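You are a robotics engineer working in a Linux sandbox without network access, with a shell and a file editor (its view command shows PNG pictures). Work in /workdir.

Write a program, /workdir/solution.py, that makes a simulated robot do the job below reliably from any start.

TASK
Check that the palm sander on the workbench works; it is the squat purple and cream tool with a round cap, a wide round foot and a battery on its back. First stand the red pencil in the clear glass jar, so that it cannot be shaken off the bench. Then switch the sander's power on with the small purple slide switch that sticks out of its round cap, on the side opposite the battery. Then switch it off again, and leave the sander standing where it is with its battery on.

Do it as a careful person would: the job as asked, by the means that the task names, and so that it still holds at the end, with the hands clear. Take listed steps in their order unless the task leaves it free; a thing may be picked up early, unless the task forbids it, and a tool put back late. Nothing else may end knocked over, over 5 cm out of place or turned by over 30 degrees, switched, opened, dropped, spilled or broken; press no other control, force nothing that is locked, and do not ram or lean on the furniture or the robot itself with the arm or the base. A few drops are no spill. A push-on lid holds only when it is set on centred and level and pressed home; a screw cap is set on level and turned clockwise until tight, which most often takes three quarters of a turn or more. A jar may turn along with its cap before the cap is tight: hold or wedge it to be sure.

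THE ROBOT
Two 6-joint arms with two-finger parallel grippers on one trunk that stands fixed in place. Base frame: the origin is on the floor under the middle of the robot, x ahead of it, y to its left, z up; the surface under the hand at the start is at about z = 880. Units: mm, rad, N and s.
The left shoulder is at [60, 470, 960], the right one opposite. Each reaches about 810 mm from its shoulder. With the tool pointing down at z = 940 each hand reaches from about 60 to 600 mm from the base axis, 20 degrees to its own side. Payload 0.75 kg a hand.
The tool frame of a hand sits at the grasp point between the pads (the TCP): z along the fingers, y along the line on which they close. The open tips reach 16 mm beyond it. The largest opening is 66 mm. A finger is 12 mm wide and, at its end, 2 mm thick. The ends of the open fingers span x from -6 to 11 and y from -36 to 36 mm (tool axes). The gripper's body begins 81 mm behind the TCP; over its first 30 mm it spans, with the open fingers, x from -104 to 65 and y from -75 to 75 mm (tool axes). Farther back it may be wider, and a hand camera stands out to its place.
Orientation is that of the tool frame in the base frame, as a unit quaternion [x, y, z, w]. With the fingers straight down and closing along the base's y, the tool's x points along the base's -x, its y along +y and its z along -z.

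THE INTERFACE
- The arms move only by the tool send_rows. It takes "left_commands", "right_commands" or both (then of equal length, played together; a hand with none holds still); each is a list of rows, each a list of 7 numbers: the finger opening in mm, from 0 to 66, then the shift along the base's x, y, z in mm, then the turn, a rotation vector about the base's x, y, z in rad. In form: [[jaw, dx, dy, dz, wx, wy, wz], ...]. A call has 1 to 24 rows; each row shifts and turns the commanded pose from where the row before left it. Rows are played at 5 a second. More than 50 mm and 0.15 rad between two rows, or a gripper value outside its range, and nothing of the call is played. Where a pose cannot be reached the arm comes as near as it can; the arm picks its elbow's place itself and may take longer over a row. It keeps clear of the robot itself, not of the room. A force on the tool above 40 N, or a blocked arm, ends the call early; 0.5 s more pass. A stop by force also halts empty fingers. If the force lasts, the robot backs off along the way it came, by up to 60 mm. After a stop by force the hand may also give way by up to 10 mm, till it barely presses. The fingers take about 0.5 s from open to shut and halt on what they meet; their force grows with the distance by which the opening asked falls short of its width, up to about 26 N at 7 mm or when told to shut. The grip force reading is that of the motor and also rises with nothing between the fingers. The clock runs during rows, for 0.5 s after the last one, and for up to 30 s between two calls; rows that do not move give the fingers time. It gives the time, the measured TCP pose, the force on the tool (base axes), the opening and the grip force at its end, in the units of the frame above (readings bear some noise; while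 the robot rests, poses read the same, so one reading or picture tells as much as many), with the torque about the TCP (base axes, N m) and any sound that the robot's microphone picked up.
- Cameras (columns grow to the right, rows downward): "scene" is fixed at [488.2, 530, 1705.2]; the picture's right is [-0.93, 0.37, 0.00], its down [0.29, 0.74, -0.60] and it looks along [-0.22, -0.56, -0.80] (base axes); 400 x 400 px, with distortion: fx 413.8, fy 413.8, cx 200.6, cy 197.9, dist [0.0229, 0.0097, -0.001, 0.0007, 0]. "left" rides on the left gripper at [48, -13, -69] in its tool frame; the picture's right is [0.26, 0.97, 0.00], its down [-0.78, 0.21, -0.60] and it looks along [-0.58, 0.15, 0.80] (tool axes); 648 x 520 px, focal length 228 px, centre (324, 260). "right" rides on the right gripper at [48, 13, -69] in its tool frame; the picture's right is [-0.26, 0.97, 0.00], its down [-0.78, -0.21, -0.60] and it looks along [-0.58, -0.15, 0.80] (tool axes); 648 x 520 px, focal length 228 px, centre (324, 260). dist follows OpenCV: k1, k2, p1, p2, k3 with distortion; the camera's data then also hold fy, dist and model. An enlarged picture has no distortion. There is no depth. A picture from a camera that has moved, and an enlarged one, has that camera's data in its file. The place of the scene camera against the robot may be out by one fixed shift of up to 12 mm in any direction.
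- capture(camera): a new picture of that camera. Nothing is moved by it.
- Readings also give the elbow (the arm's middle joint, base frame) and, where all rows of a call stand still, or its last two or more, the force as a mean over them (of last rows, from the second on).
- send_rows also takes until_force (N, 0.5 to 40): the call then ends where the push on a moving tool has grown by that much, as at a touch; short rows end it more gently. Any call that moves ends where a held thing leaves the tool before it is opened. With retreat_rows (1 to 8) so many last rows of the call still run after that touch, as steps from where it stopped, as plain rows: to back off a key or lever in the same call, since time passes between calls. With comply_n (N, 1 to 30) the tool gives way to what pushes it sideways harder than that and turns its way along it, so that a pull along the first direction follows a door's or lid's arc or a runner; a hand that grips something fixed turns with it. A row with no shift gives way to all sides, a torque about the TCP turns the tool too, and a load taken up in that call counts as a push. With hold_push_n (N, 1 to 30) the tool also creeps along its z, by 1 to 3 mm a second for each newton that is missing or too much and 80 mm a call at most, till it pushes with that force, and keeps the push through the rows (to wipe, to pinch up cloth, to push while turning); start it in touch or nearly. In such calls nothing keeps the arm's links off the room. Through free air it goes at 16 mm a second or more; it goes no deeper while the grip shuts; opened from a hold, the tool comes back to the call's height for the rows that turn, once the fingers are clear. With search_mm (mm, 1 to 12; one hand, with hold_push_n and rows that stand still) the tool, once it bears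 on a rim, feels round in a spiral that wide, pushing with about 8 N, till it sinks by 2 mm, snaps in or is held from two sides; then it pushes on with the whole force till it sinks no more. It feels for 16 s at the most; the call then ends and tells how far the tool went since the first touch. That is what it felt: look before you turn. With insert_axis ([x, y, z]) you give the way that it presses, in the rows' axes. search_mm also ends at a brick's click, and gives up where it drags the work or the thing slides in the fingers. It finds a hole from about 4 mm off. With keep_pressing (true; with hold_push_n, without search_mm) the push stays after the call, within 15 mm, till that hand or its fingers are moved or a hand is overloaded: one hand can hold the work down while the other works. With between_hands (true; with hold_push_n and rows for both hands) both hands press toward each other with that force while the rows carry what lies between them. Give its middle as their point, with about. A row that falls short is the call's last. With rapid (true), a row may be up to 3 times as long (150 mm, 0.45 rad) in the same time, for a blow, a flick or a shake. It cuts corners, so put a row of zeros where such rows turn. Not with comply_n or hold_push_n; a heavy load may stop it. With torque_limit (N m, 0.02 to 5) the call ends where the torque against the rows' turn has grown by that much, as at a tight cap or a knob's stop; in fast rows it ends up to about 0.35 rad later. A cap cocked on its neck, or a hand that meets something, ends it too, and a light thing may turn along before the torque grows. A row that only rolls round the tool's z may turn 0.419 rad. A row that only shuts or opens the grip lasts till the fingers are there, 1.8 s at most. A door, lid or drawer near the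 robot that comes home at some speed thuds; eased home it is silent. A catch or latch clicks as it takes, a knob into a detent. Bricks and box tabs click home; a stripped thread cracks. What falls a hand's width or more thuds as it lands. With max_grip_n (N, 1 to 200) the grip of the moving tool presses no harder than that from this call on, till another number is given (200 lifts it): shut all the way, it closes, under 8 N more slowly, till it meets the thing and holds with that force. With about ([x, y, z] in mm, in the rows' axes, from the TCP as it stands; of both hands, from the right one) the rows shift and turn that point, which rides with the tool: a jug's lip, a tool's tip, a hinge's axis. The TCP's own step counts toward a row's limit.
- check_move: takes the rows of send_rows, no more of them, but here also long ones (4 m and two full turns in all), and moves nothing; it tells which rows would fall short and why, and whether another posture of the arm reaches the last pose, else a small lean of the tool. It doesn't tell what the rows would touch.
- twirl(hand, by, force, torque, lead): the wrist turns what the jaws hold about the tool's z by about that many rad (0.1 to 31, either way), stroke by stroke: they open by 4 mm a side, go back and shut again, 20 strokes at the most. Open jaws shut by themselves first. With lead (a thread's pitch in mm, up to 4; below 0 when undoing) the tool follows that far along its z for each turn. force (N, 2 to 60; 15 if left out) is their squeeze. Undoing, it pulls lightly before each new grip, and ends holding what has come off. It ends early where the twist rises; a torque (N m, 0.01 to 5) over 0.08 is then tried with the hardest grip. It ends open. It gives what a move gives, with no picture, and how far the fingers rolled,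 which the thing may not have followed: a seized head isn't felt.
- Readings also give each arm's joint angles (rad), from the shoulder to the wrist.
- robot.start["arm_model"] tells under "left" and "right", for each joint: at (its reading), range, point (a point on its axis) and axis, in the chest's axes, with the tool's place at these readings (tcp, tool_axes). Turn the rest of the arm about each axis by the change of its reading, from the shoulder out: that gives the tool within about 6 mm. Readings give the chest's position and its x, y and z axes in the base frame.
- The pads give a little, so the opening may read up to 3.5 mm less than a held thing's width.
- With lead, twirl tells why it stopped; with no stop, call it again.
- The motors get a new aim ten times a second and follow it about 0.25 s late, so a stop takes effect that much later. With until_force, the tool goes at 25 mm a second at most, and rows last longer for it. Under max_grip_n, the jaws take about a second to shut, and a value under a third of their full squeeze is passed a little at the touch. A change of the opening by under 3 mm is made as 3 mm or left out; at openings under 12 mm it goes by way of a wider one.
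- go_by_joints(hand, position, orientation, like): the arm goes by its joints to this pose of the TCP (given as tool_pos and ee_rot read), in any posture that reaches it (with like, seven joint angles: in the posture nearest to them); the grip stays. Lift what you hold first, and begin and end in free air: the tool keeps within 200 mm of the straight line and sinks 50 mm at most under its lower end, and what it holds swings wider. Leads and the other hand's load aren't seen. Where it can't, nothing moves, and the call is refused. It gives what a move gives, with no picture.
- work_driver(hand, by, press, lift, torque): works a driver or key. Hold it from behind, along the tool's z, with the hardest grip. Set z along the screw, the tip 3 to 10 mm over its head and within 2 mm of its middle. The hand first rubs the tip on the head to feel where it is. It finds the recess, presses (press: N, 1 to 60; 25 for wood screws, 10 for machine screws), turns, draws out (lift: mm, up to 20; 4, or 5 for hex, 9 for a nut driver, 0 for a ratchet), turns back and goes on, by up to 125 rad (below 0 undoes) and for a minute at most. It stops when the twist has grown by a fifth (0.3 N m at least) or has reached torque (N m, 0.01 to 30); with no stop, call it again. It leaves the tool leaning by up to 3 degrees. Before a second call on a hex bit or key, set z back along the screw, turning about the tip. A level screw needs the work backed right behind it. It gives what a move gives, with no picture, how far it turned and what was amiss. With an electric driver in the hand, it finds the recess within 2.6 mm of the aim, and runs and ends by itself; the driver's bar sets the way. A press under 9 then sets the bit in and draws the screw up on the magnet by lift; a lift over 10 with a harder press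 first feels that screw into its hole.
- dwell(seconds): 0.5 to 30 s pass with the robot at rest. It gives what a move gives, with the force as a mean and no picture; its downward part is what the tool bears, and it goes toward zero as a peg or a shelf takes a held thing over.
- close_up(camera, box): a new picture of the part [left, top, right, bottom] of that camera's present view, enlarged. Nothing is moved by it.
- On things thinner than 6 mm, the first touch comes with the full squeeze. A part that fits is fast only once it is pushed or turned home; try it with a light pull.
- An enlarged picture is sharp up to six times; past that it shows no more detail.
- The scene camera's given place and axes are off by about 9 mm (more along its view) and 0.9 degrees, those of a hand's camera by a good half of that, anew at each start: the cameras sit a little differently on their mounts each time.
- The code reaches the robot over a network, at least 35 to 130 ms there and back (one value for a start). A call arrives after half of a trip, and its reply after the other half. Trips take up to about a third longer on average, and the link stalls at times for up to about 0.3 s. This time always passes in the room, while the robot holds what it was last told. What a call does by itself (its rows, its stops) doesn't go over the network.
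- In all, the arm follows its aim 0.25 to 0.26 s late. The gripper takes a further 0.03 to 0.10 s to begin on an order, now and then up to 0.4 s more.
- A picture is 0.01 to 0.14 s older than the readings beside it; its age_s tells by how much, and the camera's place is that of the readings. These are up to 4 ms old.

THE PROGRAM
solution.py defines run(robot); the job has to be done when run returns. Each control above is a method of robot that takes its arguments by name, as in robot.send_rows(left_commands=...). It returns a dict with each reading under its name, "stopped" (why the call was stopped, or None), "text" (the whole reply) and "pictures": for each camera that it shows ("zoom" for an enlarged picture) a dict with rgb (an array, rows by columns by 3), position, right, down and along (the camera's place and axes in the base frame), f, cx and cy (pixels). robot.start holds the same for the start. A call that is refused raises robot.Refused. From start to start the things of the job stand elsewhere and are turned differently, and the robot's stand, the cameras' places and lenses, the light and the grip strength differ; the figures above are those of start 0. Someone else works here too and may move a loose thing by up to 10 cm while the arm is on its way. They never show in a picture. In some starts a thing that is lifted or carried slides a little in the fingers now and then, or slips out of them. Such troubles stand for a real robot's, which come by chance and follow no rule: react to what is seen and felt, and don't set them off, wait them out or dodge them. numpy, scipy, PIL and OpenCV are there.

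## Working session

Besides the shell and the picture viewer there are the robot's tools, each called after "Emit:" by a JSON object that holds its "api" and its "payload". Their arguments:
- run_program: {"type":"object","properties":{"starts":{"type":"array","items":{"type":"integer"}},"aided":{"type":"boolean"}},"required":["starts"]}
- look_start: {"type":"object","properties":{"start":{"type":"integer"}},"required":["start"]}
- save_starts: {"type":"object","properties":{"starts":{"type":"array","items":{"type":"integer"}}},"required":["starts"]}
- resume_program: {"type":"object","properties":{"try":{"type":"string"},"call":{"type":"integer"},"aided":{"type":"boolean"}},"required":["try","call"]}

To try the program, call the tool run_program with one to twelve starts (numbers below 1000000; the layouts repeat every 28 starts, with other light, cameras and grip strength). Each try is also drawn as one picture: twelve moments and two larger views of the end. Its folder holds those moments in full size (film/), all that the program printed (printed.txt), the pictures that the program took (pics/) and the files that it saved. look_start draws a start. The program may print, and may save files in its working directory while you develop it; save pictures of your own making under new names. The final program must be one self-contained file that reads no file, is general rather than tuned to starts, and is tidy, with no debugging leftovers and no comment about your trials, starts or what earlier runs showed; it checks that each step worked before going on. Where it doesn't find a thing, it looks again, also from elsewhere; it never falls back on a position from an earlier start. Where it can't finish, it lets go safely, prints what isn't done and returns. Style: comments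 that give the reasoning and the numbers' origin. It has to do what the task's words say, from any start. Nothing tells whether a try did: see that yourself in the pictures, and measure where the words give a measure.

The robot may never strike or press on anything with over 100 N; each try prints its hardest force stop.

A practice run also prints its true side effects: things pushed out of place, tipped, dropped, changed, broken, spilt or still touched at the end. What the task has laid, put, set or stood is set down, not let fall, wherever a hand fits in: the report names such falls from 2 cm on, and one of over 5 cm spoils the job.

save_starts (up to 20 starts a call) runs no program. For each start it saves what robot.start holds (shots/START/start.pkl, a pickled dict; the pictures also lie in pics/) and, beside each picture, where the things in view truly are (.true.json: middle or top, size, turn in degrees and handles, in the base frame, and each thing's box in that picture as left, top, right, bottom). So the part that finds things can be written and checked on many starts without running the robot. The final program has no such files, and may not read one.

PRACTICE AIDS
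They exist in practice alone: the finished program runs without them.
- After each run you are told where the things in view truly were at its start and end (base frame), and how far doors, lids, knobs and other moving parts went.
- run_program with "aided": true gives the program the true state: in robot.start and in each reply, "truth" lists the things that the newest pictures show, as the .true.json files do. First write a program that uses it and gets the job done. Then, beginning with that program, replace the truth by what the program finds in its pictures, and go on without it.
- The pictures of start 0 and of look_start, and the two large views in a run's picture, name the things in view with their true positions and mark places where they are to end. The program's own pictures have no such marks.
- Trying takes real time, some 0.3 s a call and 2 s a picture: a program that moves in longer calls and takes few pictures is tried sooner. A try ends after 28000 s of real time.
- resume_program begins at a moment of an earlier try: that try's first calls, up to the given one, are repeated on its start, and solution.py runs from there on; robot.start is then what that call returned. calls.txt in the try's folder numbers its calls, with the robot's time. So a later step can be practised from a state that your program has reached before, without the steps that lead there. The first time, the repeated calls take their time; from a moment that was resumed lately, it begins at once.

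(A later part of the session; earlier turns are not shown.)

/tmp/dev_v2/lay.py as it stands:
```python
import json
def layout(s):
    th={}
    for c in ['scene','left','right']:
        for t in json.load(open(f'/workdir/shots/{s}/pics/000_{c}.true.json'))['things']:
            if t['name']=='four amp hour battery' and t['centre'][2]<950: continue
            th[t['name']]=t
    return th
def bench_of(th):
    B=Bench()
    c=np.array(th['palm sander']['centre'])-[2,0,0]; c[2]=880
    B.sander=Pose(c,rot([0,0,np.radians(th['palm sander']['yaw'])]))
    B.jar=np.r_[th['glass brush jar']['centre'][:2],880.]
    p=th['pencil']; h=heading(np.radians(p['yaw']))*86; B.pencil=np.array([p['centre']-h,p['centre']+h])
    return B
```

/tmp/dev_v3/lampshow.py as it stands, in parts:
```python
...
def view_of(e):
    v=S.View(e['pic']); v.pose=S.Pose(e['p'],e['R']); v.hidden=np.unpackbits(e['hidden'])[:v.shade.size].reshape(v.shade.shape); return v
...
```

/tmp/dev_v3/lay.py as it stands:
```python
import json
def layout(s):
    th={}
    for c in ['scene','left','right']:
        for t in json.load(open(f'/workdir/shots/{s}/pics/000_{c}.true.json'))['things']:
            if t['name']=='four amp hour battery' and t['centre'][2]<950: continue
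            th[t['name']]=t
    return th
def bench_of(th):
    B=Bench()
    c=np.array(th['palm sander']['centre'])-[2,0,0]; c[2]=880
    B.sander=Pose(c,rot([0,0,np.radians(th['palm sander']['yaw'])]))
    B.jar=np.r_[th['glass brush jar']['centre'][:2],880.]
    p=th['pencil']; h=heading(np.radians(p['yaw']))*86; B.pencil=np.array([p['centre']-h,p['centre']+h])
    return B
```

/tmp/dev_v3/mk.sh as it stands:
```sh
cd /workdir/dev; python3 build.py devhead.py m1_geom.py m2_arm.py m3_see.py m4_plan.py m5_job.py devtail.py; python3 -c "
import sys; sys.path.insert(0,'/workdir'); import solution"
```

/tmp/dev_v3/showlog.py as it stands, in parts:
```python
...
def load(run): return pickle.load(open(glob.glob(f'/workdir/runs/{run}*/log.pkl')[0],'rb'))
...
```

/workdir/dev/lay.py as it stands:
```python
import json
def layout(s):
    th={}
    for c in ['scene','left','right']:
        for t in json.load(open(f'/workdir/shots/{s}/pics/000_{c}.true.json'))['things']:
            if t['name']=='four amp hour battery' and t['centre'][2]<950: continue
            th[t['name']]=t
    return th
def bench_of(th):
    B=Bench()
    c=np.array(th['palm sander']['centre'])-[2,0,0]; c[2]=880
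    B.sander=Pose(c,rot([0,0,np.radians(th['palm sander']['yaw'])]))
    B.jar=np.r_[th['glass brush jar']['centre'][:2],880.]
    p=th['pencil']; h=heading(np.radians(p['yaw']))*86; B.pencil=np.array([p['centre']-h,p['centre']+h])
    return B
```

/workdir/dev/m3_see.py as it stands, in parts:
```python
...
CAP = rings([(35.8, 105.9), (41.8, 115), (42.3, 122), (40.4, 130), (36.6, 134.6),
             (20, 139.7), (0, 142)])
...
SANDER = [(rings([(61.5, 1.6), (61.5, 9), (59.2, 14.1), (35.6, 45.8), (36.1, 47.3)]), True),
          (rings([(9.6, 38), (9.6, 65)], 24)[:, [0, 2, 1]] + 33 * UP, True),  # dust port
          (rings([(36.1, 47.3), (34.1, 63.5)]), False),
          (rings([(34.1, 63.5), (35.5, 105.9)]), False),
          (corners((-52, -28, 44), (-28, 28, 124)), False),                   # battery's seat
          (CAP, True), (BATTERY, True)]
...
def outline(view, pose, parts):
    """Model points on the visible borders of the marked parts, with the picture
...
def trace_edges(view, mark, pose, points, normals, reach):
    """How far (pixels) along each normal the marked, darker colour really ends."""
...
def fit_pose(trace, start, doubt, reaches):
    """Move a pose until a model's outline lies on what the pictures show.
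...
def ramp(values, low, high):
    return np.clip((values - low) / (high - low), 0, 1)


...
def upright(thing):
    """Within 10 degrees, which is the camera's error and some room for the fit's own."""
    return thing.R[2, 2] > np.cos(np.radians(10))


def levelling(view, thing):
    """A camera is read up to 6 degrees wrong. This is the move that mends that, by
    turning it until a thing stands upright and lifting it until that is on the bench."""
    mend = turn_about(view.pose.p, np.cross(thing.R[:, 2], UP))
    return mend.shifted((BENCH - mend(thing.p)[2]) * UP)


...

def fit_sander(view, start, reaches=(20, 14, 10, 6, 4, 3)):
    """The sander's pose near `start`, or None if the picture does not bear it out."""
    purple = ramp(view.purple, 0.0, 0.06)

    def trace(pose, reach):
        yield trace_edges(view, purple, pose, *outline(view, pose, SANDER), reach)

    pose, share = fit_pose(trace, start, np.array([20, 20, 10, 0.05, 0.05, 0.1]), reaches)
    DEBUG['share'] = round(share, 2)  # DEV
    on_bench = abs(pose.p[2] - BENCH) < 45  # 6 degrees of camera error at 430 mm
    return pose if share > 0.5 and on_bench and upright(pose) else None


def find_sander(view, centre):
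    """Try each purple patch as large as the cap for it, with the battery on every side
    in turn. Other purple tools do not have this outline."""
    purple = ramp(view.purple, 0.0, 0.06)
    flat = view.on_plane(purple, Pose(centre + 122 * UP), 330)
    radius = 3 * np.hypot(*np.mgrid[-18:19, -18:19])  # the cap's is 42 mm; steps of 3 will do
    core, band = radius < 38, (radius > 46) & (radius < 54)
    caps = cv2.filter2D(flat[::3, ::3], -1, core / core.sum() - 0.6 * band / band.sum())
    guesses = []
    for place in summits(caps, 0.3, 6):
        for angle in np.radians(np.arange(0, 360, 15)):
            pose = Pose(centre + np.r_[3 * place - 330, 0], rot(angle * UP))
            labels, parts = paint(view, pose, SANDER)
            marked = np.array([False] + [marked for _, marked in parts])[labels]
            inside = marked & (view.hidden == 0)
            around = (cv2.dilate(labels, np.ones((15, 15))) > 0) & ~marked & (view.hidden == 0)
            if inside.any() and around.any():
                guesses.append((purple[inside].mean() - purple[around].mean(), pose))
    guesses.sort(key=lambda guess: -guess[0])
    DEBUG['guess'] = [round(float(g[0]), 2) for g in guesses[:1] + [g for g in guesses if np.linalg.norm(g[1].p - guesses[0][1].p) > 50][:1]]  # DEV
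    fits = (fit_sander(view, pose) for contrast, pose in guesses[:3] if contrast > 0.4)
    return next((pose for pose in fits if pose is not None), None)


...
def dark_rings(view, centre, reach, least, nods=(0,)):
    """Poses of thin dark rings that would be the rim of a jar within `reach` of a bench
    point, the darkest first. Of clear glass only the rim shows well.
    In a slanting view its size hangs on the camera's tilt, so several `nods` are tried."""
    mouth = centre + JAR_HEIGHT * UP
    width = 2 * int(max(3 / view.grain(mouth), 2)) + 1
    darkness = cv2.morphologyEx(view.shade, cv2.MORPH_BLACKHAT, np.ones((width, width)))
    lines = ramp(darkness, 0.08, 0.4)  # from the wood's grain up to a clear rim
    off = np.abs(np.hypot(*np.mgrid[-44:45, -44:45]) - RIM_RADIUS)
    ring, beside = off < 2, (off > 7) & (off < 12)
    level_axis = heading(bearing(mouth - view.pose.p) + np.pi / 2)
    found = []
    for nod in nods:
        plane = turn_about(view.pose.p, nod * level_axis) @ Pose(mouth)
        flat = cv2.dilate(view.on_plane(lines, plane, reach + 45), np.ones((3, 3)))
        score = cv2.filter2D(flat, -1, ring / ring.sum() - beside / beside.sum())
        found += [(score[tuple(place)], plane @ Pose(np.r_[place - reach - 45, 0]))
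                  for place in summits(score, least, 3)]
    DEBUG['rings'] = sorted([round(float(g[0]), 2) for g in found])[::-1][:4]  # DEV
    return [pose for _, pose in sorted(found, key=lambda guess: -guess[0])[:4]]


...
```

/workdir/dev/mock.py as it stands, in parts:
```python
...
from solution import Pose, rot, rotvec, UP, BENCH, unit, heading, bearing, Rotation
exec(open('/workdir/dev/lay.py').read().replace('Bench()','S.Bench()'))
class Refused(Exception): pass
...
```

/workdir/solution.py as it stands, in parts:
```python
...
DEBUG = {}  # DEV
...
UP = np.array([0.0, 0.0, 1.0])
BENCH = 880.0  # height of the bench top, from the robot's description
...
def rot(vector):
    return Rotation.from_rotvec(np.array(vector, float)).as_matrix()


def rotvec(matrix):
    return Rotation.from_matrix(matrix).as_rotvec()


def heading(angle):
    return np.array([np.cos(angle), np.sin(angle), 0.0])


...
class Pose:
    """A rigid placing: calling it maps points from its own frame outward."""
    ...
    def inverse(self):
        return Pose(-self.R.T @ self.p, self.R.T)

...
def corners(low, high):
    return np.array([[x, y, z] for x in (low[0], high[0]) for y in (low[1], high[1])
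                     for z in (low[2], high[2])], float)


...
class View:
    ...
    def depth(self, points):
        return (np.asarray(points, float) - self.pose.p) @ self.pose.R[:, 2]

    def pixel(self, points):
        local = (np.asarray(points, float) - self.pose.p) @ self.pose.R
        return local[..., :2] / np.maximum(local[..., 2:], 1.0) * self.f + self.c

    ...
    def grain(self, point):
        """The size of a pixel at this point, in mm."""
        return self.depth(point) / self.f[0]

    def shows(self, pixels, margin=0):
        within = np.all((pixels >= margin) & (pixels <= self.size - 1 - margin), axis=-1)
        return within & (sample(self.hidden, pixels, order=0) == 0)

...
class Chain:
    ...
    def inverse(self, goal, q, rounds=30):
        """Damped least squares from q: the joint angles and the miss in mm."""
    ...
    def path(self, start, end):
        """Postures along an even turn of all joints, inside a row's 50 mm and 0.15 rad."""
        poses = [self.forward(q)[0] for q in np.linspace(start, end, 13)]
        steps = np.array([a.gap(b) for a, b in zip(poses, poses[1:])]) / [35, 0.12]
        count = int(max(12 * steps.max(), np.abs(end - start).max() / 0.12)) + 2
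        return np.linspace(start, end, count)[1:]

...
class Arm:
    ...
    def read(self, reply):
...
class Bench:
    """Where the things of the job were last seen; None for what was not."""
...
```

View /workdir/pics/m.png

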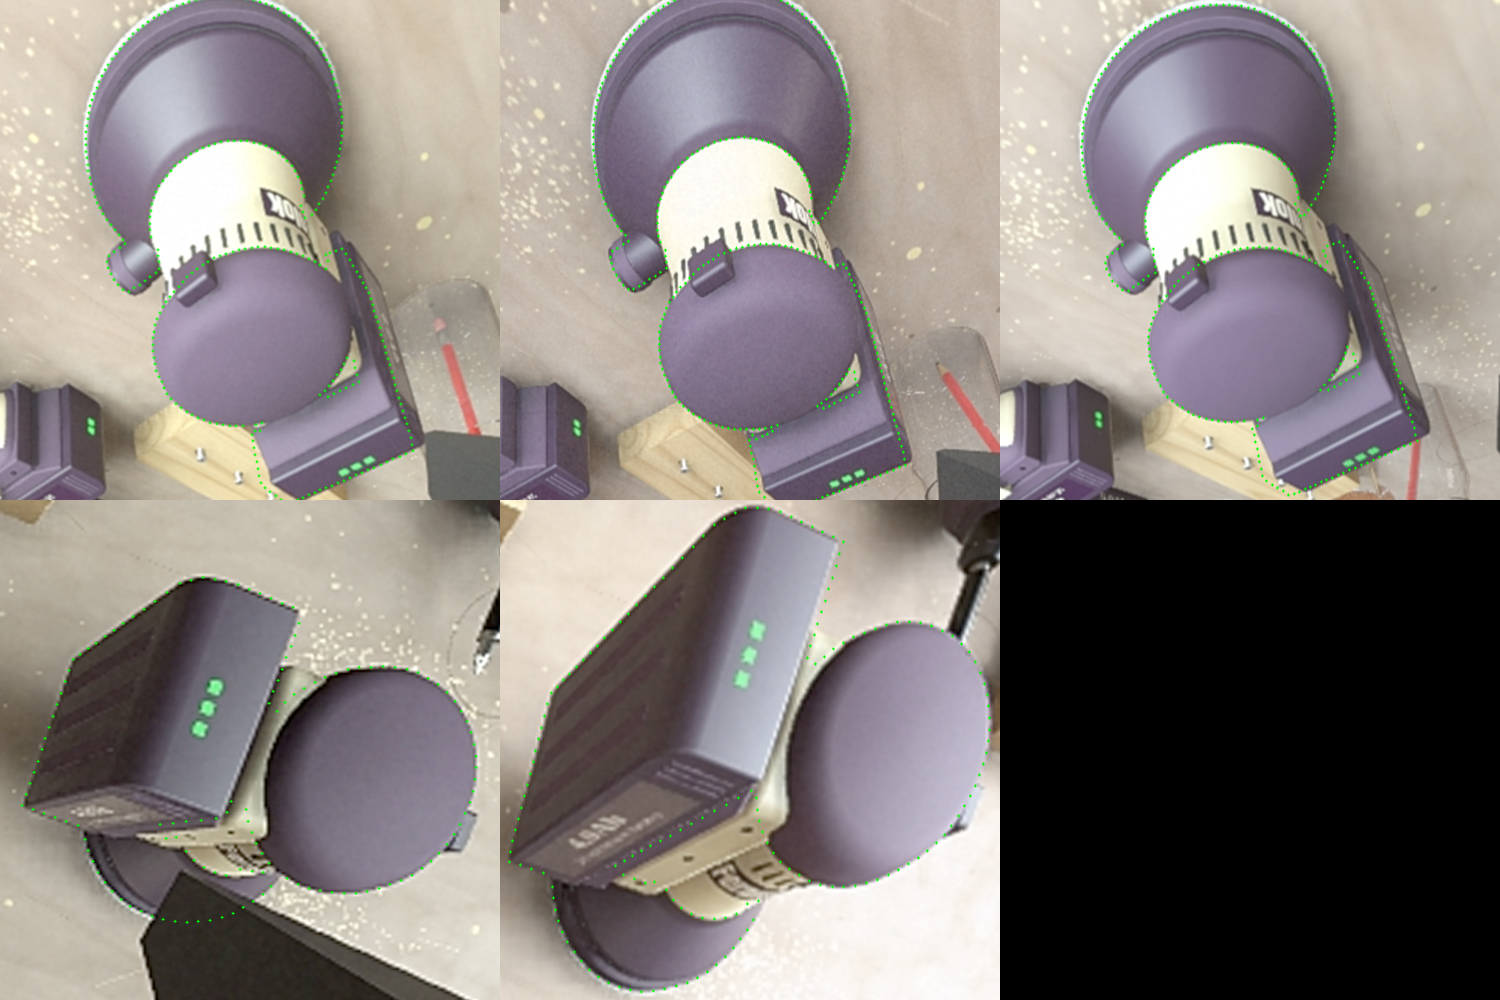

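```bash
cd /workdir/dev; python3 - <<'EOF'
s=open('m3_see.py').read()
old=s[s.index('def fit_sander('):s.index('def find_sander(')]
new='''def fit_sander(view, start):
    """The sander's pose near `start`, or None if the picture does not bear it out.
    Little but the battery tells how it is turned, and a fit may catch on the wrong one of
    its edges, some 0.1 rad off; so it is begun from three turns."""
    purple = ramp(view.purple, 0.0, 0.06)

    def trace(pose, reach):
        yield trace_edges(view, purple, pose, *outline(view, pose, SANDER), reach)

    doubt, reaches = np.array([20, 20, 10, 0.05, 0.05, 0.1]), (20, 14, 10, 6, 4, 3)
    fits = [fit_pose(trace, start @ Pose(R=rot(turn * UP)), doubt, reaches)
            for turn in (0, -0.12, 0.12)]
    pose, share = max(fits, key=lambda fit: fit[1])
    DEBUG['share'] = round(share, 2); DEBUG['turns'] = [(round(float(np.degrees(rotvec(p.R)[2])), 1), round(float(k), 2)) for p, k in fits]  # DEV
    on_bench = abs(pose.p[2] - BENCH) < 45  # 6 degrees of camera error at 430 mm
    return pose if share > 0.5 and on_bench and upright(pose) else None


'''
open('m3_see.py','w').write(s.replace(old,new))
EOF
sh mk.sh; cat > t_turn.py <<'EOF'
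import sys, json, pickle, glob, re, time, numpy as np, cv2
sys.path.insert(0,'/workdir')
import solution as S
from lampshow import view_of
runs=sorted(glob.glob('/workdir/runs/01[56]*'))[int(sys.argv[1])::2]
for run in runs:
    L=pickle.load(open(run+'/log.pkl','rb'))
    out=[]
    for tag,c in (('survey',[400,160,880.]),('sander far',[450,-30,880.])):
        E=[e for e in L if e['tag']==tag]
        if not E: continue
        v=view_of(E[0]); S.DEBUG.clear(); t=time.time(); s=S.find_sander(v,np.array(c)); out.append((tag[-3:],S.DEBUG.get('turns'),round(time.time()-t,1)))
    E=[e for e in L if e['tag']=='sander']
    if E and s:
        s=S.levelling(v,s)@s
        for e in E[:4]:
            t=time.time(); s=S.fit_sander(view_of(e),s) or s; out.append(('n',S.DEBUG['turns'],round(time.time()-t,1)))
    print(run[-12:],int(run.split('start')[1])%28)
    for o in out: print('   ',*o)
EOF
(OMP_NUM_THREADS=1 python3 t_turn.py 0 > a0.txt & OMP_NUM_THREADS=1 python3 t_turn.py 1 > a1.txt; wait); cat a0.txt a1.txt | tr -d '(),[]' | awk '/start/{printf "\n%s",$0;next}{sub(/^ +/," | ");printf "%s",$0}' | cut -c1-260
```

```text
015_start111 27 | vey -89.7 0.74 -89.7 0.74 -89.7 0.74 0.4 | far -90.7 0.84 -90.7 0.84 -90.7 0.84 0.5 | n -90.1 0.74 -90.1 0.74 -90.1 0.74 0.2 | n -90.3 0.78 -90.3 0.78 -90.3 0.79 0.1 | n -90.0 0.8 -90.0 0.8 -90.0 0.8 0.1 | n -90.1 0.73 -90.1 0.73 -90.1 0.74 0
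015_start113 1 | vey -92.0 0.81 -92.0 0.81 -92.0 0.81 0.4 | far -90.1 0.87 -90.1 0.87 -90.1 0.87 0.5 | n -90.1 0.8 -90.1 0.8 -90.1 0.8 0.2 | n -91.0 0.82 -91.0 0.82 -91.0 0.82 0.1 | n -91.0 0.82 -91.0 0.82 -91.0 0.82 0.1 | n -91.1 0.8 -91.1 0.8 -91.1 0.8 0.1
015_start119 7 | vey -91.8 0.77 -91.8 0.77 -91.8 0.77 0.4 | far -86.0 0.84 -86.0 0.84 -86.0 0.84 0.5 | n -86.4 0.16 -86.4 0.16 -67.9 0.07 0.2 | n -87.0 0.81 -87.0 0.81 -69.9 0.68 0.2 | n -86.9 0.8 -86.9 0.8 -86.9 0.8 0.2 | n -86.6 0.81 -86.7 0.82 -86.6 0.81 0.
015_start123 11 | vey -82.1 0.71 -82.0 0.7 -82.1 0.71 0.3 | far -94.6 0.77 -94.6 0.77 -94.6 0.77 0.5 | n -92.1 0.8 -92.1 0.8 -92.1 0.81 0.2 | n -92.5 0.85 -92.5 0.85 -92.5 0.85 0.2 | n -92.3 0.85 -92.3 0.85 -92.3 0.85 0.1 | n -92.3 0.86 -92.3 0.86 -92.3 0.86 0
015_start135 23 | vey -91.3 0.73 -91.3 0.73 -91.3 0.73 0.3 | far -90.5 0.86 -90.5 0.86 -90.5 0.86 0.5 | n -90.1 0.78 -90.1 0.78 -90.1 0.78 0.2 | n -90.5 0.81 -90.5 0.81 -90.5 0.81 0.2 | n -90.3 0.83 -90.3 0.83 -90.3 0.83 0.1 | n -90.4 0.79 -90.4 0.79 -90.4 0.7
016_start124 12 | vey -92.8 0.81 -92.8 0.82 -92.7 0.81 0.4 | far -89.2 0.83 -89.2 0.83 -89.2 0.83 0.5 | n -88.4 0.79 -88.4 0.79 -88.4 0.79 0.2 | n -89.2 0.79 -89.2 0.8 -89.2 0.8 0.1 | n -88.9 0.82 -88.9 0.82 -88.9 0.82 0.1 | n -89.0 0.81 -89.0 0.81 -88.9 0.81 
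016_start126 14 | vey -89.7 0.82 -89.7 0.82 -89.7 0.82 0.4 | far -89.1 0.85 -89.1 0.85 -89.1 0.85 0.5 | n -88.9 0.75 -88.9 0.75 -88.9 0.75 0.2 | n -89.5 0.78 -89.5 0.78 -89.5 0.77 0.1 | n -89.3 0.76 -89.3 0.76 -89.3 0.76 0.1 | n -88.8 0.75 -88.8 0.75 -88.8 0.7
016_start128 16 | vey -88.6 0.62 -88.6 0.62 -88.7 0.62 0.3 | far -95.7 0.72 -95.7 0.72 -95.7 0.72 0.5 | n -89.9 0.68 -91.6 0.72 -89.9 0.68 0.2 | n -92.4 0.79 -92.4 0.79 -92.4 0.79 0.1 | n -92.4 0.8 -92.4 0.8 -92.4 0.8 0.1 | n -92.3 0.8 -92.3 0.8 -92.3 0.8 0.1
016_start130 18 | vey -87.8 0.63 -87.8 0.62 -87.8 0.62 0.4 | far -91.7 0.86 -91.7 0.86 -91.7 0.86 0.4 | n -90.6 0.74 -90.6 0.75 -90.6 0.75 0.2 | n -91.0 0.77 -91.0 0.77 -91.0 0.77 0.1 | n -90.7 0.8 -90.8 0.8 -90.7 0.8 0.1 | n -90.8 0.76 -90.9 0.76 -90.8 0.76 0
016_start133 21 | vey -93.0 0.72 -93.0 0.72 -93.0 0.72 0.4 | far -90.9 0.85 -90.9 0.85 -90.9 0.85 0.5 | n -92.0 0.8 -92.0 0.8 -92.0 0.8 0.2 | n -92.6 0.82 -92.6 0.82 -92.6 0.82 0.1 | n -92.8 0.79 -92.8 0.79 -92.8 0.79 0.1 | n -92.8 0.85 -92.8 0.85 -92.8 0.85 0
016_start137 25 | vey -91.7 0.59 -91.8 0.58 -91.7 0.58 0.3 | far -89.8 0.83 -89.8 0.83 -89.8 0.83 0.5 | n -89.5 0.7 -89.5 0.7 -89.5 0.7 0.2 | n -89.8 0.77 -89.8 0.77 -89.8 0.77 0.1 | n -89.7 0.77 -89.7 0.77 -89.7 0.77 0.1 | n -89.6 0.76 -89.6 0.76 -89.6 0.76 0
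015_start112 0 | vey -88.9 0.69 -88.9 0.68 -88.9 0.68 0.4 | far -90.0 0.87 -90.0 0.87 -90.0 0.87 0.5 | n -90.0 0.8 -90.0 0.8 -90.0 0.8 0.2 | n -89.7 0.76 -89.7 0.76 -89.7 0.76 0.1 | n -90.1 0.8 -90.1 0.8 -90.1 0.8 0.1 | n -90.2 0.75 -90.2 0.76 -90.2 0.76 0.1
015_start117 5 | vey -91.5 0.72 -91.6 0.72 -91.5 0.72 0.3 | far -87.9 0.82 -87.9 0.82 -87.9 0.82 0.5 | n -87.5 0.76 -87.5 0.76 -87.5 0.76 0.2 | n -88.4 0.8 -88.4 0.79 -88.4 0.8 0.1 | n -88.3 0.81 -88.3 0.81 -88.3 0.81 0.1 | n -88.4 0.78 -88.4 0.78 -88.4 0.78 0
015_start121 9 | vey -92.4 0.84 -92.4 0.84 -92.4 0.84 0.4 | far -92.7 0.87 -92.7 0.87 -92.7 0.87 0.5 | n -92.5 0.83 -99.1 0.78 -92.5 0.83 0.2 | n -93.5 0.82 -93.6 0.82 -93.5 0.82 0.1 | n -93.5 0.8 -93.5 0.8 -93.5 0.8 0.2 | n -93.6 0.76 -93.6 0.75 -93.6 0.75 0.
015_start131 19 | vey -89.0 0.69 -89.0 0.69 -89.0 0.69 0.4 | far -93.5 0.72 -93.6 0.71 -93.6 0.71 0.5 | n -89.9 0.75 -89.9 0.75 -89.9 0.75 0.2 | n -90.4 0.79 -90.4 0.79 -90.4 0.79 0.2 | n -91.7 0.82 -91.7 0.82 -91.7 0.82 0.2 | n -90.6 0.72 -90.6 0.72 -90.6 0.7
016_start122 10 | vey -91.2 0.72 -91.2 0.72 -91.2 0.72 0.3 | far -88.8 0.85 -88.8 0.85 -88.8 0.84 0.5 | n -89.6 0.77 -89.6 0.78 -89.6 0.77 0.1 | n -90.3 0.81 -90.3 0.81 -90.3 0.81 0.1 | n -90.3 0.8 -90.3 0.8 -90.3 0.8 0.1 | n -90.3 0.81 -90.3 0.81 -90.3 0.81 0
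016_start125 13 | vey -89.5 0.75 -89.5 0.75 -89.5 0.75 0.3 | far -92.0 0.85 -92.0 0.86 -92.0 0.85 0.5 | n -91.6 0.76 -91.6 0.76 -91.6 0.76 0.2 | n -92.0 0.76 -92.0 0.76 -92.0 0.76 0.1 | n -91.9 0.78 -91.9 0.78 -91.9 0.78 0.1 | n -91.9 0.81 -91.9 0.81 -91.9 0.8
016_start127 15 | vey -89.3 0.82 -89.3 0.82 -89.3 0.82 0.4 | far -86.1 0.86 -86.1 0.86 -86.1 0.86 0.5 | n -85.9 0.77 -85.9 0.77 -85.9 0.77 0.2 | n -86.3 0.81 -86.3 0.81 -86.3 0.81 0.1 | n -86.3 0.83 -86.3 0.83 -86.3 0.83 0.1 | n -86.2 0.75 -86.2 0.75 -86.2 0.7
016_start129 17 | vey -91.4 0.79 -91.4 0.79 -91.3 0.75 0.3 | far -88.8 0.84 -88.8 0.84 -88.8 0.84 0.4 | n -88.8 0.69 -88.8 0.69 -88.8 0.69 0.2 | n -88.6 0.73 -88.6 0.73 -88.6 0.73 0.1 | n -88.6 0.73 -88.6 0.73 -88.0 0.72 0.1 | n -88.0 0.72 -88.0 0.72 -88.0 0.7
016_start132 20 | vey -94.6 0.55 -94.6 0.55 -94.6 0.54 0.4 | far -89.7 0.84 -89.7 0.84 -89.7 0.84 0.5 | n -89.9 0.79 -89.9 0.79 -89.9 0.79 0.2 | n -90.6 0.82 -90.6 0.82 -90.6 0.82 0.1 | n -90.6 0.81 -90.6 0.81 -90.6 0.81 0.1 | n -90.5 0.8 -90.5 0.81 -90.5 0.8 
016_start134 22 | vey -89.3 0.66 -89.2 0.66 -89.2 0.67 0.4 | far -87.6 0.84 -87.6 0.84 -87.6 0.84 0.5 | n -87.7 0.76 -87.7 0.76 -87.7 0.76 0.2 | n -88.6 0.78 -88.7 0.78 -88.6 0.78 0.1 | n -88.7 0.76 -88.7 0.76 -88.6 0.76 0.1 | n -88.7 0.77 -88.7 0.77 -88.7 0.7
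```

```bash
cd /workdir/dev; python3 - <<'EOF'
s=open('m3_see.py').read()
old=s[s.index('def fit_sander('):s.index('def find_sander(')]
new='''def fit_sander(view, start, reaches=(20, 14, 10, 6, 4, 3)):
    """The sander's pose near `start`, or None if the picture does not bear it out."""
    purple = ramp(view.purple, 0.0, 0.06)

    def trace(pose, reach):
        yield trace_edges(view, purple, pose, *outline(view, pose, SANDER), reach)

    pose, share = fit_pose(trace, start, np.array([20, 20, 10, 0.05, 0.05, 0.1]), reaches)
    DEBUG['share'] = round(share, 2)  # DEV
    on_bench = abs(pose.p[2] - BENCH) < 45  # 6 degrees of camera error at 430 mm
    return pose if share > 0.5 and on_bench and upright(pose) else None


'''
open('m3_see.py','w').write(s.replace(old,new))
EOF
sh mk.sh; cat > t_bat2.py <<'EOF'
import sys, json, pickle, glob, re, numpy as np, cv2
sys.path.insert(0,'/workdir')
import solution as S
from lampshow import view_of
# near side views of the junction, with a wire frame of the boxes
ims=[]
def wire(im,v,s,k,lo,hi,col):
    c=S.corners(lo,hi); px=(v.pixel(s(c))+0.5)*k-0.5
    for i in range(8):
        for b in (1,2,4):
            if not i&b: cv2.line(im,tuple(px[i].astype(int)),tuple(px[i|b].astype(int)),col,1)
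C=[]
for run in sorted(glob.glob('/workdir/runs/01[356]*')):
    try: L=pickle.load(open(run+'/log.pkl','rb'))
    except: continue
    for i,e in enumerate(L):
        if e['tag'] in('hover','tile','watch','calib'):
            v=view_of(e); T=[t for t in (e['truth'] or []) if t['name']=='palm sander']
            lay=int(run.split('start')[1])%28
            exec(open('lay.py').read().replace('Bench()','S.Bench()').replace('Pose(','S.Pose(').replace('rot(','S.rot(').replace('heading(','S.heading('))
            s=bench_of(layout(lay)).sander
            vis=v.shows(v.pixel(s(np.r_[S.BATTERY,S.CAP[::20]]))).mean()
            if vis>0.8 and v.depth(s.p)>50: C.append((v.grain(s([-50,0,80])),run,i,e['tag'],s.inverse()(v.pose.p).round(),s))
C.sort(key=lambda c:c[0])
for c in C[:40]: print(round(c[0],2),c[1][-12:],*c[2:5])
EOF
OMP_NUM_THREADS=1 python3 t_bat2.py
```

```text
0.55 013_start114 11 watch [  11. -176.  323.]
0.57 015_start117 15 watch [ -18. -189.  321.]
0.57 013_start117 14 watch [ -16. -190.  327.]
0.57 013_start117 7 watch [ -16. -191.  327.]
0.57 015_start117 11 watch [ -16. -190.  324.]
0.57 013_start117 11 watch [ -16. -190.  323.]
0.57 015_start117 12 watch [ -16. -190.  326.]
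0.57 013_start117 10 watch [ -17. -190.  321.]
0.57 015_start117 8 watch [ -17. -189.  320.]
0.6 013_start114 16 watch [-162. -315.  231.]
0.6 013_start114 13 watch [-163. -314.  230.]
0.6 013_start114 12 watch [-163. -315.  230.]
0.63 015_start117 14 watch [ -79. -255.  286.]
0.64 015_start117 13 watch [ -79. -255.  289.]
0.64 015_start117 10 watch [ -79. -255.  285.]
0.64 015_start117 9 watch [ -79. -255.  286.]
0.66 013_start116 9 watch [-119. -276.  287.]
0.66 013_start116 8 watch [-119. -277.  287.]
0.67 013_start116 13 watch [-122. -276.  287.]
0.67 013_start116 12 watch [-121. -277.  287.]
0.71 016_start124 18 watch [-127. -274.  288.]
0.71 016_start124 14 watch [-125. -274.  286.]
0.71 016_start124 15 watch [-125. -274.  287.]
0.71 016_start124 19 watch [-125. -275.  294.]
0.71 013_start114 20 watch [-127. -277.  286.]
0.72 013_start114 17 watch [-128. -279.  286.]
0.76 013_start118 15 watch [ -47. -299.  324.]
0.76 013_start118 16 watch [ -47. -299.  325.]
0.77 013_start118 19 watch [ -46. -298.  322.]
0.77 013_start118 20 watch [ -44. -298.  327.]
0.88 016_start122 27 watch [ -33. -320.  330.]
0.88 016_start122 26 watch [ -34. -321.  327.]
0.88 016_start122 22 watch [ -33. -321.  324.]
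0.88 016_start122 23 watch [ -32. -321.  324.]
0.88 016_start122 14 watch [ -32. -321.  323.]
```

```bash
cd /workdir/dev; cat > t_bat3.py <<'EOF'
import sys, json, pickle, glob, re, numpy as np, cv2
sys.path.insert(0,'/workdir')
import solution as S
from solution import Pose,rot,heading,Bench
from lampshow import view_of
exec(open('lay.py').read())
ims=[]
def wire(im,v,s,k,lo,hi,col):
    c=S.corners(lo,hi); px=(v.pixel(s(c))+0.5)*k-0.5
    for i in range(8):
        for b in (1,2,4):
            if not i&b and c[i][1]<0 and c[i|b][1]<0: cv2.line(im,tuple(px[i].round().astype(int)),tuple(px[i|b].round().astype(int)),col,1)
for run,i in [('015_start117',11),('015_start117',10),('013_start114',13),('016_start124',14)]:
    v=view_of(pickle.load(open(f'/workdir/runs/{run}/log.pkl','rb'))[i]); s0=bench_of(layout(int(run.split('start')[1])%28)).sander
    S.DEBUG.clear(); s=S.find_sander(v,s0.p)
    if s is None: print(run,'none',S.DEBUG); s=s0
    print(run,s.p.round(),np.degrees(S.rotvec(s.R)).round(1),S.DEBUG)
    k=v.grain(s([0,0,70]))*3.6
    im=cv2.resize(v.rgb,None,fx=k,fy=k,interpolation=cv2.INTER_CUBIC)
    im=(255*(im/255.)**0.6).astype(np.uint8)
    pts,_=S.outline(v,s,S.SANDER)
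    px=(v.pixel(s(pts))+0.5)*k-0.5
    for p in px: cv2.circle(im,(int(p[0]),int(p[1])),1,(0,255,0),-1)
    wire(im,v,s,k,(-61,-35.2,38),(-100.4,35.2,148),(255,0,0)); wire(im,v,s,k,(-52,-28,44),(-61,28,128),(255,255,0)); wire(im,v,s,k,(-52,-28,44),(-28,28,124),(0,160,255))
    c=v.pixel(s([-30,0,75]))*k
    ims.append(cv2.getRectSubPix(im,(720,680),(float(c[0]),float(c[1]))))
cv2.imwrite('/workdir/pics/m.png',np.vstack([np.hstack(ims[k:k+2]) for k in range(0,len(ims),2)])[...,::-1])
EOF
OMP_NUM_THREADS=1 python3 t_bat3.py
```

```text
015_start117 none {'guess': [0.46, 0.39], 'share': 0.04}
015_start117 [450. -30. 880.] [  0.   0. -90.] {'guess': [0.46, 0.39], 'share': 0.04}
015_start117 none {'guess': [0.58, 0.36], 'share': 0.25}
015_start117 [450. -30. 880.] [  0.   0. -90.] {'guess': [0.58, 0.36], 'share': 0.25}
013_start114 none {'guess': [0.32, 0.28]}
013_start114 [400. -80. 880.] [  0.   0. -90.] {'guess': [0.32, 0.28]}
016_start124 [415. -58. 876.] [  0.4  -0.2 -77.6] {'guess': [0.61, 0.35], 'share': 0.57}
```

View /workdir/pics/m.png

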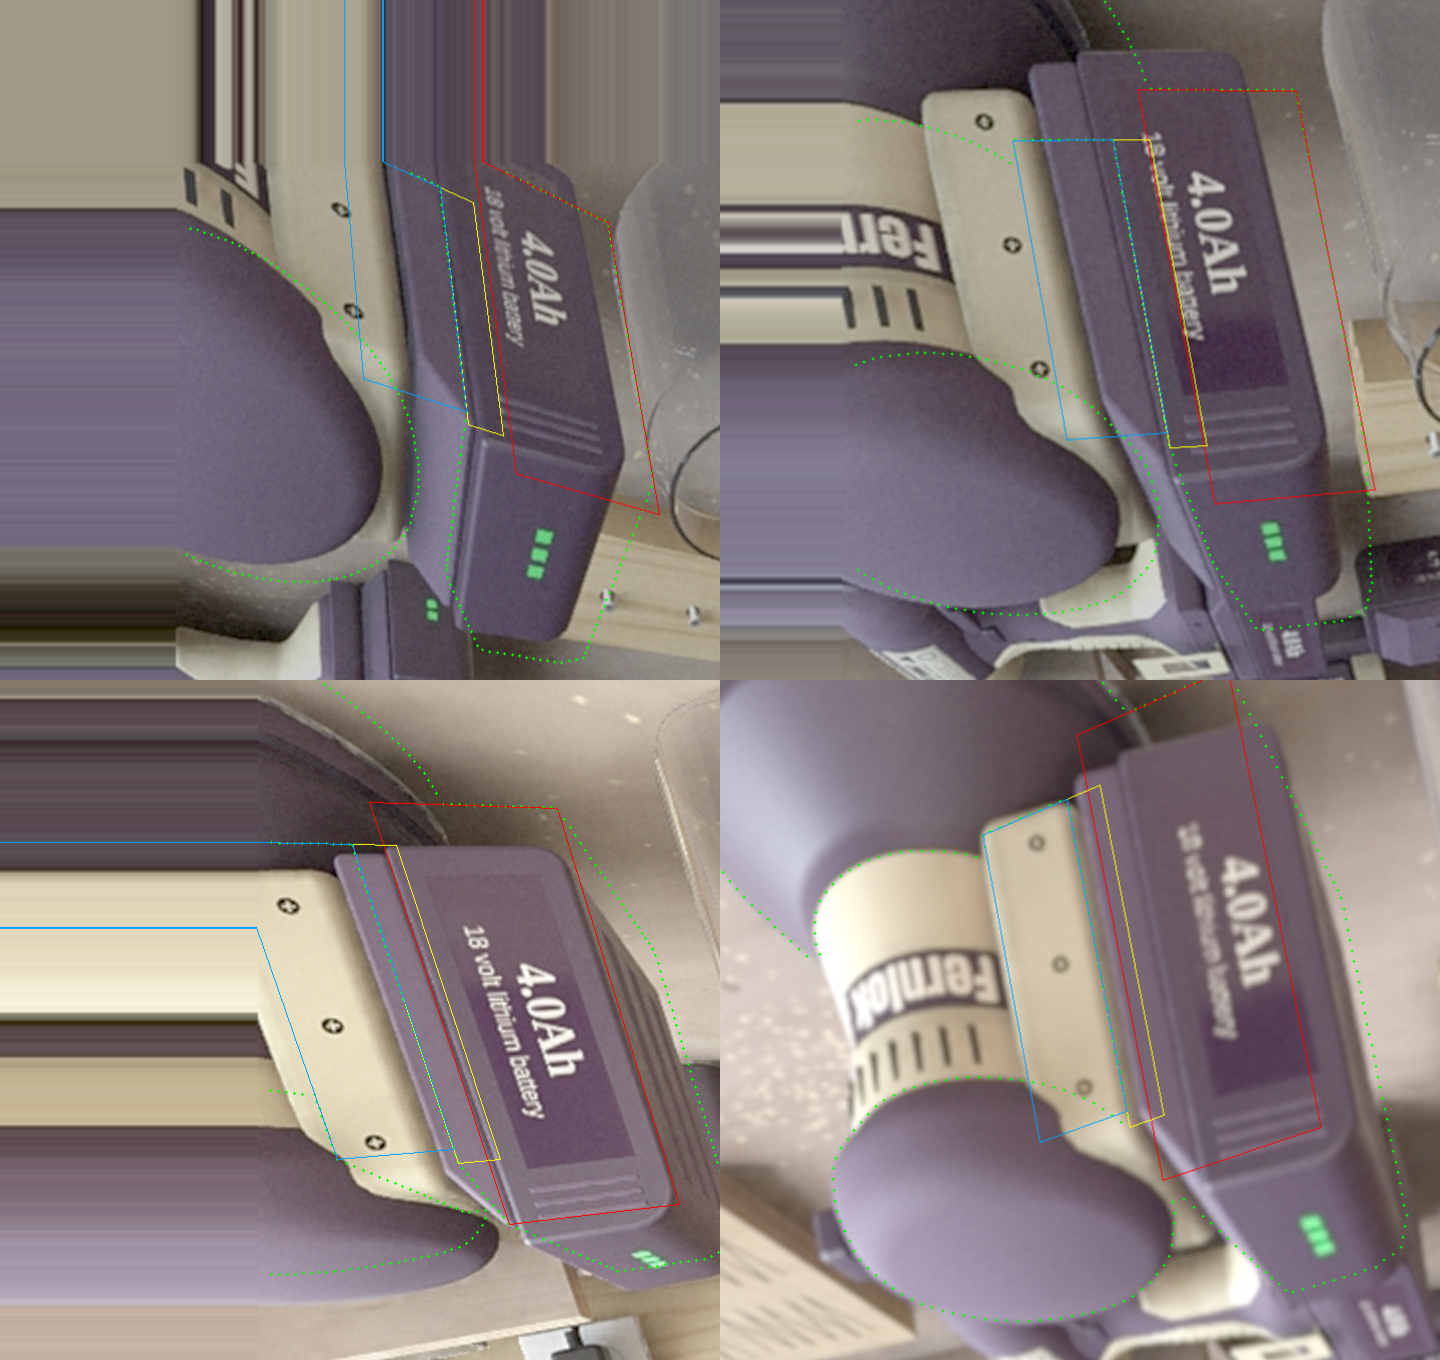

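```bash
cd /workdir/dev; cat > t_bat4.py <<'EOF'
import sys, json, pickle, glob, re, numpy as np, cv2, time
sys.path.insert(0,'/workdir')
import solution as S
from solution import Pose,rot,heading,Bench,corners,UP
from lampshow import view_of
exec(open('lay.py').read())
BASE=list(S.SANDER)
def model(P):
    bat=np.concatenate([corners((P['bx'],-P['bw'],P['bz0']),(-88,P['bw'],P['bz1'])),corners((-97,-P['bw'],P['bz0']),(-88,P['bw'],144.5)),corners((P['back'],-P['bw'],P['bz0']+P['cham']),(-88,P['bw'],136)),
        corners((P['rx'],-P['rw'],P['rz0']),(-88,P['rw'],P['rz1']))])
    seat=corners((P['rx'],-P['sw'],P['sz0']),(P['sx'],P['sw'],P['sz1']))
    return BASE[:4]+[(seat,False),BASE[5],(bat,True)]
P0=dict(bx=-61,bw=35.2,bz0=38,bz1=148,back=-100.4,cham=0,rx=-52,rw=28,rz0=44,rz1=128,sw=28,sz0=44,sx=-28,sz1=124)
P=dict(P0,rw=33,sw=32,rx=-50,rz0=40,sz0=42,sx=-24)
def fit(v,s,reaches):
    purple=v.pm
    def trace(pose,reach): yield S.trace_edges(v,purple,pose,*S.outline(v,pose,S.SANDER),reach)
    return S.fit_pose(trace,s,np.array([20,20,10,.05,.05,.1]),reaches)
def items():
    I=[]; S.SANDER=model(P)
    for run,tags in [('016_start128',['survey','sander far','sander']),('015_start123',['survey','sander far','sander']),('015_start131',['survey','sander far','sander']),('016_start132',['survey','sander far']),('016_start137',['survey']),('016_start130',['survey']),('016_start124',['survey',14,18]),('015_start111',['survey','sander far','sander']),('016_start133',['survey','sander']),('013_start116',[8]),('013_start118',[15]),('016_start122',[27,'survey'])]:
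        L=pickle.load(open(f'/workdir/runs/{run}/log.pkl','rb')); s0=bench_of(layout(int(run.split('start')[1])%28)).sander
        for t in tags:
            e=L[t] if isinstance(t,int) else [e for e in L if e['tag']==t][0]
            v=view_of(e); s=S.find_sander(v,s0.p); v.pm=S.ramp(v.purple,0,.06)
            if s is not None: I.append([f'{run[-3:]} {t}',v,s])
            else: print('none',run,t)
    return I
def score(P,I,keep=False,show=False):
    S.SANDER=model(P); tot=0
    for it in I:
        s,sh=fit(it[1],it[2],(10,6,4,3) if keep else (4,3)); tot+=sh
        if keep: it[2]=s
        if show: print('  ',it[0],round(sh,2),np.degrees(S.rotvec(s.R)).round(1))
    return tot/len(I)
if __name__=='__main__':
    I=items(); print(score(P,I,True,True),flush=True)
    for step in (3,1.5,1.5,0.7):
        best=score(P,I,True)
        for k in P:
            for d in (step,-step):
                moved=False
                while True:
                    Q=dict(P); Q[k]+=d; s=score(Q,I)
                    if s>best+0.0007: best=s; P=Q; moved=True
                    else: break
                if moved: break
        print(step,round(best,3),{k:round(v,1) for k,v in P.items()},flush=True)
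    score(P,I,True,True); print('old'); print(score(P0,I,True,True))
EOF
OMP_NUM_THREADS=1 timeout 560 python3 t_bat4.py
```

```text
none 013_start116 8
none 013_start118 15
   128 survey 0.74 [  3.2   3.1 -88.7]
   128 sander far 0.75 [ -0.6   0.6 -95.8]
   128 sander 0.67 [ -0.4   0.  -89.9]
   123 survey 0.79 [  1.4   3.7 -87.1]
   123 sander far 0.79 [ -1.3   0.4 -94.5]
   123 sander 0.77 [ -1.7   0.3 -92.2]
   131 survey 0.73 [ -2.7   2.4 -89.2]
   131 sander far 0.75 [  2.    0.5 -93.6]
   131 sander 0.75 [  2.3   0.4 -89.9]
   132 survey 0.61 [ -3.    1.5 -94.3]
   132 sander far 0.84 [ -1.4   0.8 -89.8]
   137 survey 0.62 [  4.7   3.2 -91.7]
   130 survey 0.7 [ -0.7  -0.2 -87.9]
   124 survey 0.83 [  4.6  -1.9 -92.7]
   124 14 0.6 [  0.3   0.  -82.4]
   124 18 0.61 [  0.3   0.1 -82.7]
   111 survey 0.82 [  0.1   2.8 -89.7]
   111 sander far 0.87 [ -1.7  -2.6 -90.7]
   111 sander 0.75 [ -0.7  -2.9 -90.1]
   133 survey 0.76 [  2.8   2.3 -93.1]
   133 sander 0.8 [ -0.5   4.9 -92. ]
   122 27 0.65 [ -2.7   0.6 -92.7]
   122 survey 0.77 [ -1.7  -3.2 -91.1]
0.7371597636217315
3 0.773 {'bx': -58, 'bw': 35.2, 'bz0': 38, 'bz1': 148, 'back': -100.4, 'cham': 0, 'rx': -47, 'rw': 33, 'rz0': 40, 'rz1': 128, 'sw': 32, 'sz0': 42, 'sx': -24, 'sz1': 121}
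1.5 0.773 {'bx': -58, 'bw': 35.2, 'bz0': 38, 'bz1': 148, 'back': -100.4, 'cham': 0, 'rx': -47, 'rw': 33, 'rz0': 40, 'rz1': 128, 'sw': 32, 'sz0': 42, 'sx': -24, 'sz1': 121}
1.5 0.776 {'bx': -58, 'bw': 35.2, 'bz0': 38, 'bz1': 148, 'back': -100.4, 'cham': 0, 'rx': -47, 'rw': 33, 'rz0': 40, 'rz1': 131.0, 'sw': 32, 'sz0': 42, 'sx': -24, 'sz1': 121}
0.7 0.777 {'bx': -58.7, 'bw': 35.2, 'bz0': 38, 'bz1': 148, 'back': -100.4, 'cham': 0, 'rx': -47, 'rw': 33, 'rz0': 40, 'rz1': 131.0, 'sw': 32, 'sz0': 42, 'sx': -24, 'sz1': 121.7}
   128 survey 0.73 [  3.    2.8 -89.5]
   128 sander far 0.77 [ -0.5   0.6 -95.7]
   128 sander 0.7 [ -0.4   0.1 -90. ]
   123 survey 0.77 [  1.1   3.4 -89.1]
   123 sander far 0.84 [ -1.3   0.4 -92.1]
   123 sander 0.82 [ -1.7   0.3 -91.8]
   131 survey 0.84 [ -2.8   2.4 -89.1]
   131 sander far 0.76 [  2.1   0.5 -93.6]
   131 sander 0.79 [  2.3   0.4 -89.6]
   132 survey 0.66 [ -3.4   0.7 -94.8]
   132 sander far 0.88 [ -1.4   0.8 -89.7]
   137 survey 0.65 [  4.7   3.2 -91.8]
   130 survey 0.71 [ -0.9  -0.5 -88.2]
   124 survey 0.84 [  4.7  -1.8 -92.8]
   124 14 0.69 [  0.3  -0.3 -85.5]
   124 18 0.69 [  0.3  -0.3 -85.5]
   111 survey 0.82 [ -0.    2.5 -90.1]
   111 sander far 0.89 [ -1.7  -2.6 -90.8]
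   111 sander 0.81 [ -0.7  -2.9 -90.2]
   133 survey 0.87 [  2.9   2.4 -93. ]
   133 sander 0.84 [ -0.5   4.9 -91.8]
   122 27 0.69 [ -2.5   0.4 -90.7]
   122 survey 0.82 [ -1.9  -3.7 -91.6]
old
   128 survey 0.62 [  3.2   3.1 -88.7]
   128 sander far 0.72 [ -0.5   0.6 -95.7]
   128 sander 0.68 [ -0.4   0.1 -89.9]
   123 survey 0.71 [  1.5   3.3 -82.1]
   123 sander far 0.77 [ -1.2   0.4 -94.6]
   123 sander 0.81 [ -1.7   0.3 -92.1]
   131 survey 0.69 [ -2.7   2.6 -89. ]
   131 sander far 0.71 [  2.    0.5 -93.6]
   131 sander 0.75 [  2.3   0.4 -89.9]
   132 survey 0.54 [ -3.2   1.2 -94.5]
   132 sander far 0.84 [ -1.4   0.8 -89.7]
   137 survey 0.59 [  4.7   3.1 -91.7]
   130 survey 0.62 [ -0.8  -0.1 -87.8]
   124 survey 0.8 [  4.7  -1.8 -92.7]
   124 14 0.59 [  0.2   0.  -83.1]
   124 18 0.6 [  0.2  -0.  -83.1]
   111 survey 0.74 [ -0.    2.8 -89.7]
   111 sander far 0.85 [ -1.7  -2.5 -90.7]
   111 sander 0.74 [ -0.7  -2.9 -90.1]
   133 survey 0.72 [  2.8   2.4 -93. ]
   133 sander 0.8 [ -0.5   4.9 -92. ]
   122 27 0.66 [ -2.7   0.4 -91. ]
   122 survey 0.71 [ -1.8  -3.2 -91.1]
0.7062887292249711
```

```bash
cd /workdir/dev; cat > t_bat5.py <<'EOF'
from t_bat4 import *
P={'bx': -58.7, 'bw': 35.2, 'bz0': 38, 'bz1': 148, 'back': -100.4, 'cham': 0, 'rx': -47, 'rw': 33, 'rz0': 40, 'rz1': 131.0, 'sw': 32, 'sz0': 42, 'sx': -24, 'sz1': 121.7}
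S.SANDER=model(P); ims=[]
for run,t,dy in [('016_start128','sander far',0),('016_start128','sander far',4.5),('016_start124',14,0),('016_start132','survey',0)]:
    L=pickle.load(open(f'/workdir/runs/{run}/log.pkl','rb')); s0=bench_of(layout(int(run.split('start')[1])%28)).sander
    e=L[t] if isinstance(t,int) else [e for e in L if e['tag']==t][0]
    v=view_of(e); s=S.find_sander(v,s0.p); v.pm=S.ramp(v.purple,0,.06)
    s=s@Pose(R=rot(np.radians(dy)*UP)); print(np.degrees(S.rotvec(s.R)), S.DEBUG, fit(v,s,(4,3))[1], np.degrees(S.rotvec(fit(v,s,(4,3))[0].R)))
    k=v.grain(s([0,0,70]))*2.7
    im=cv2.resize(v.rgb,None,fx=k,fy=k,interpolation=cv2.INTER_CUBIC); im=(255*(im/255.)**0.7).astype(np.uint8)
    _,pts,n,off=S.trace_edges(v,v.pm,s,*S.outline(v,s,S.SANDER),12)
    px=v.pixel(s(pts))
    for p,nn,o in zip(px,n,off):
        a=(p+.5)*k-.5
        if np.isfinite(o): cv2.line(im,tuple(a.round().astype(int)),tuple((a+o*nn*k).round().astype(int)),(255,0,0),1)
        cv2.circle(im,tuple(a.round().astype(int)),1,(0,255,0) if np.isfinite(o) else (0,100,255),-1)
    c=(px.min(0)+px.max(0))/2*k
    ims.append(cv2.getRectSubPix(im,(700,680),(float(c[0]),float(c[1]))))
cv2.imwrite('/workdir/pics/m.png',np.vstack([np.hstack(ims[k:k+2]) for k in range(0,len(ims),2)])[...,::-1])
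EOF
OMP_NUM_THREADS=1 python3 t_bat5.py
```

```text
[ -0.51257999   0.6245004  -95.72343282] {'guess': [0.59, 0.4], 'share': 0.77} 0.7748344370860927 [ -0.50754915   0.62771606 -95.73178092]
[ -0.48224345   0.6369789  -91.22351004] {'guess': [0.59, 0.4], 'share': 0.77} 0.7310126582278481 [ -0.45022219   0.65312124 -91.59756708]
[  0.26185416  -0.25444216 -85.43960508] {'guess': [0.6, 0.35], 'share': 0.7} 0.689873417721519 [  0.23826885  -0.27497424 -85.44010151]
[ -3.37238908   0.78943663 -94.76052624] {'guess': [0.58, 0.37], 'share': 0.66} 0.6617647058823529 [ -3.38722885   0.79134124 -94.75616546]
```

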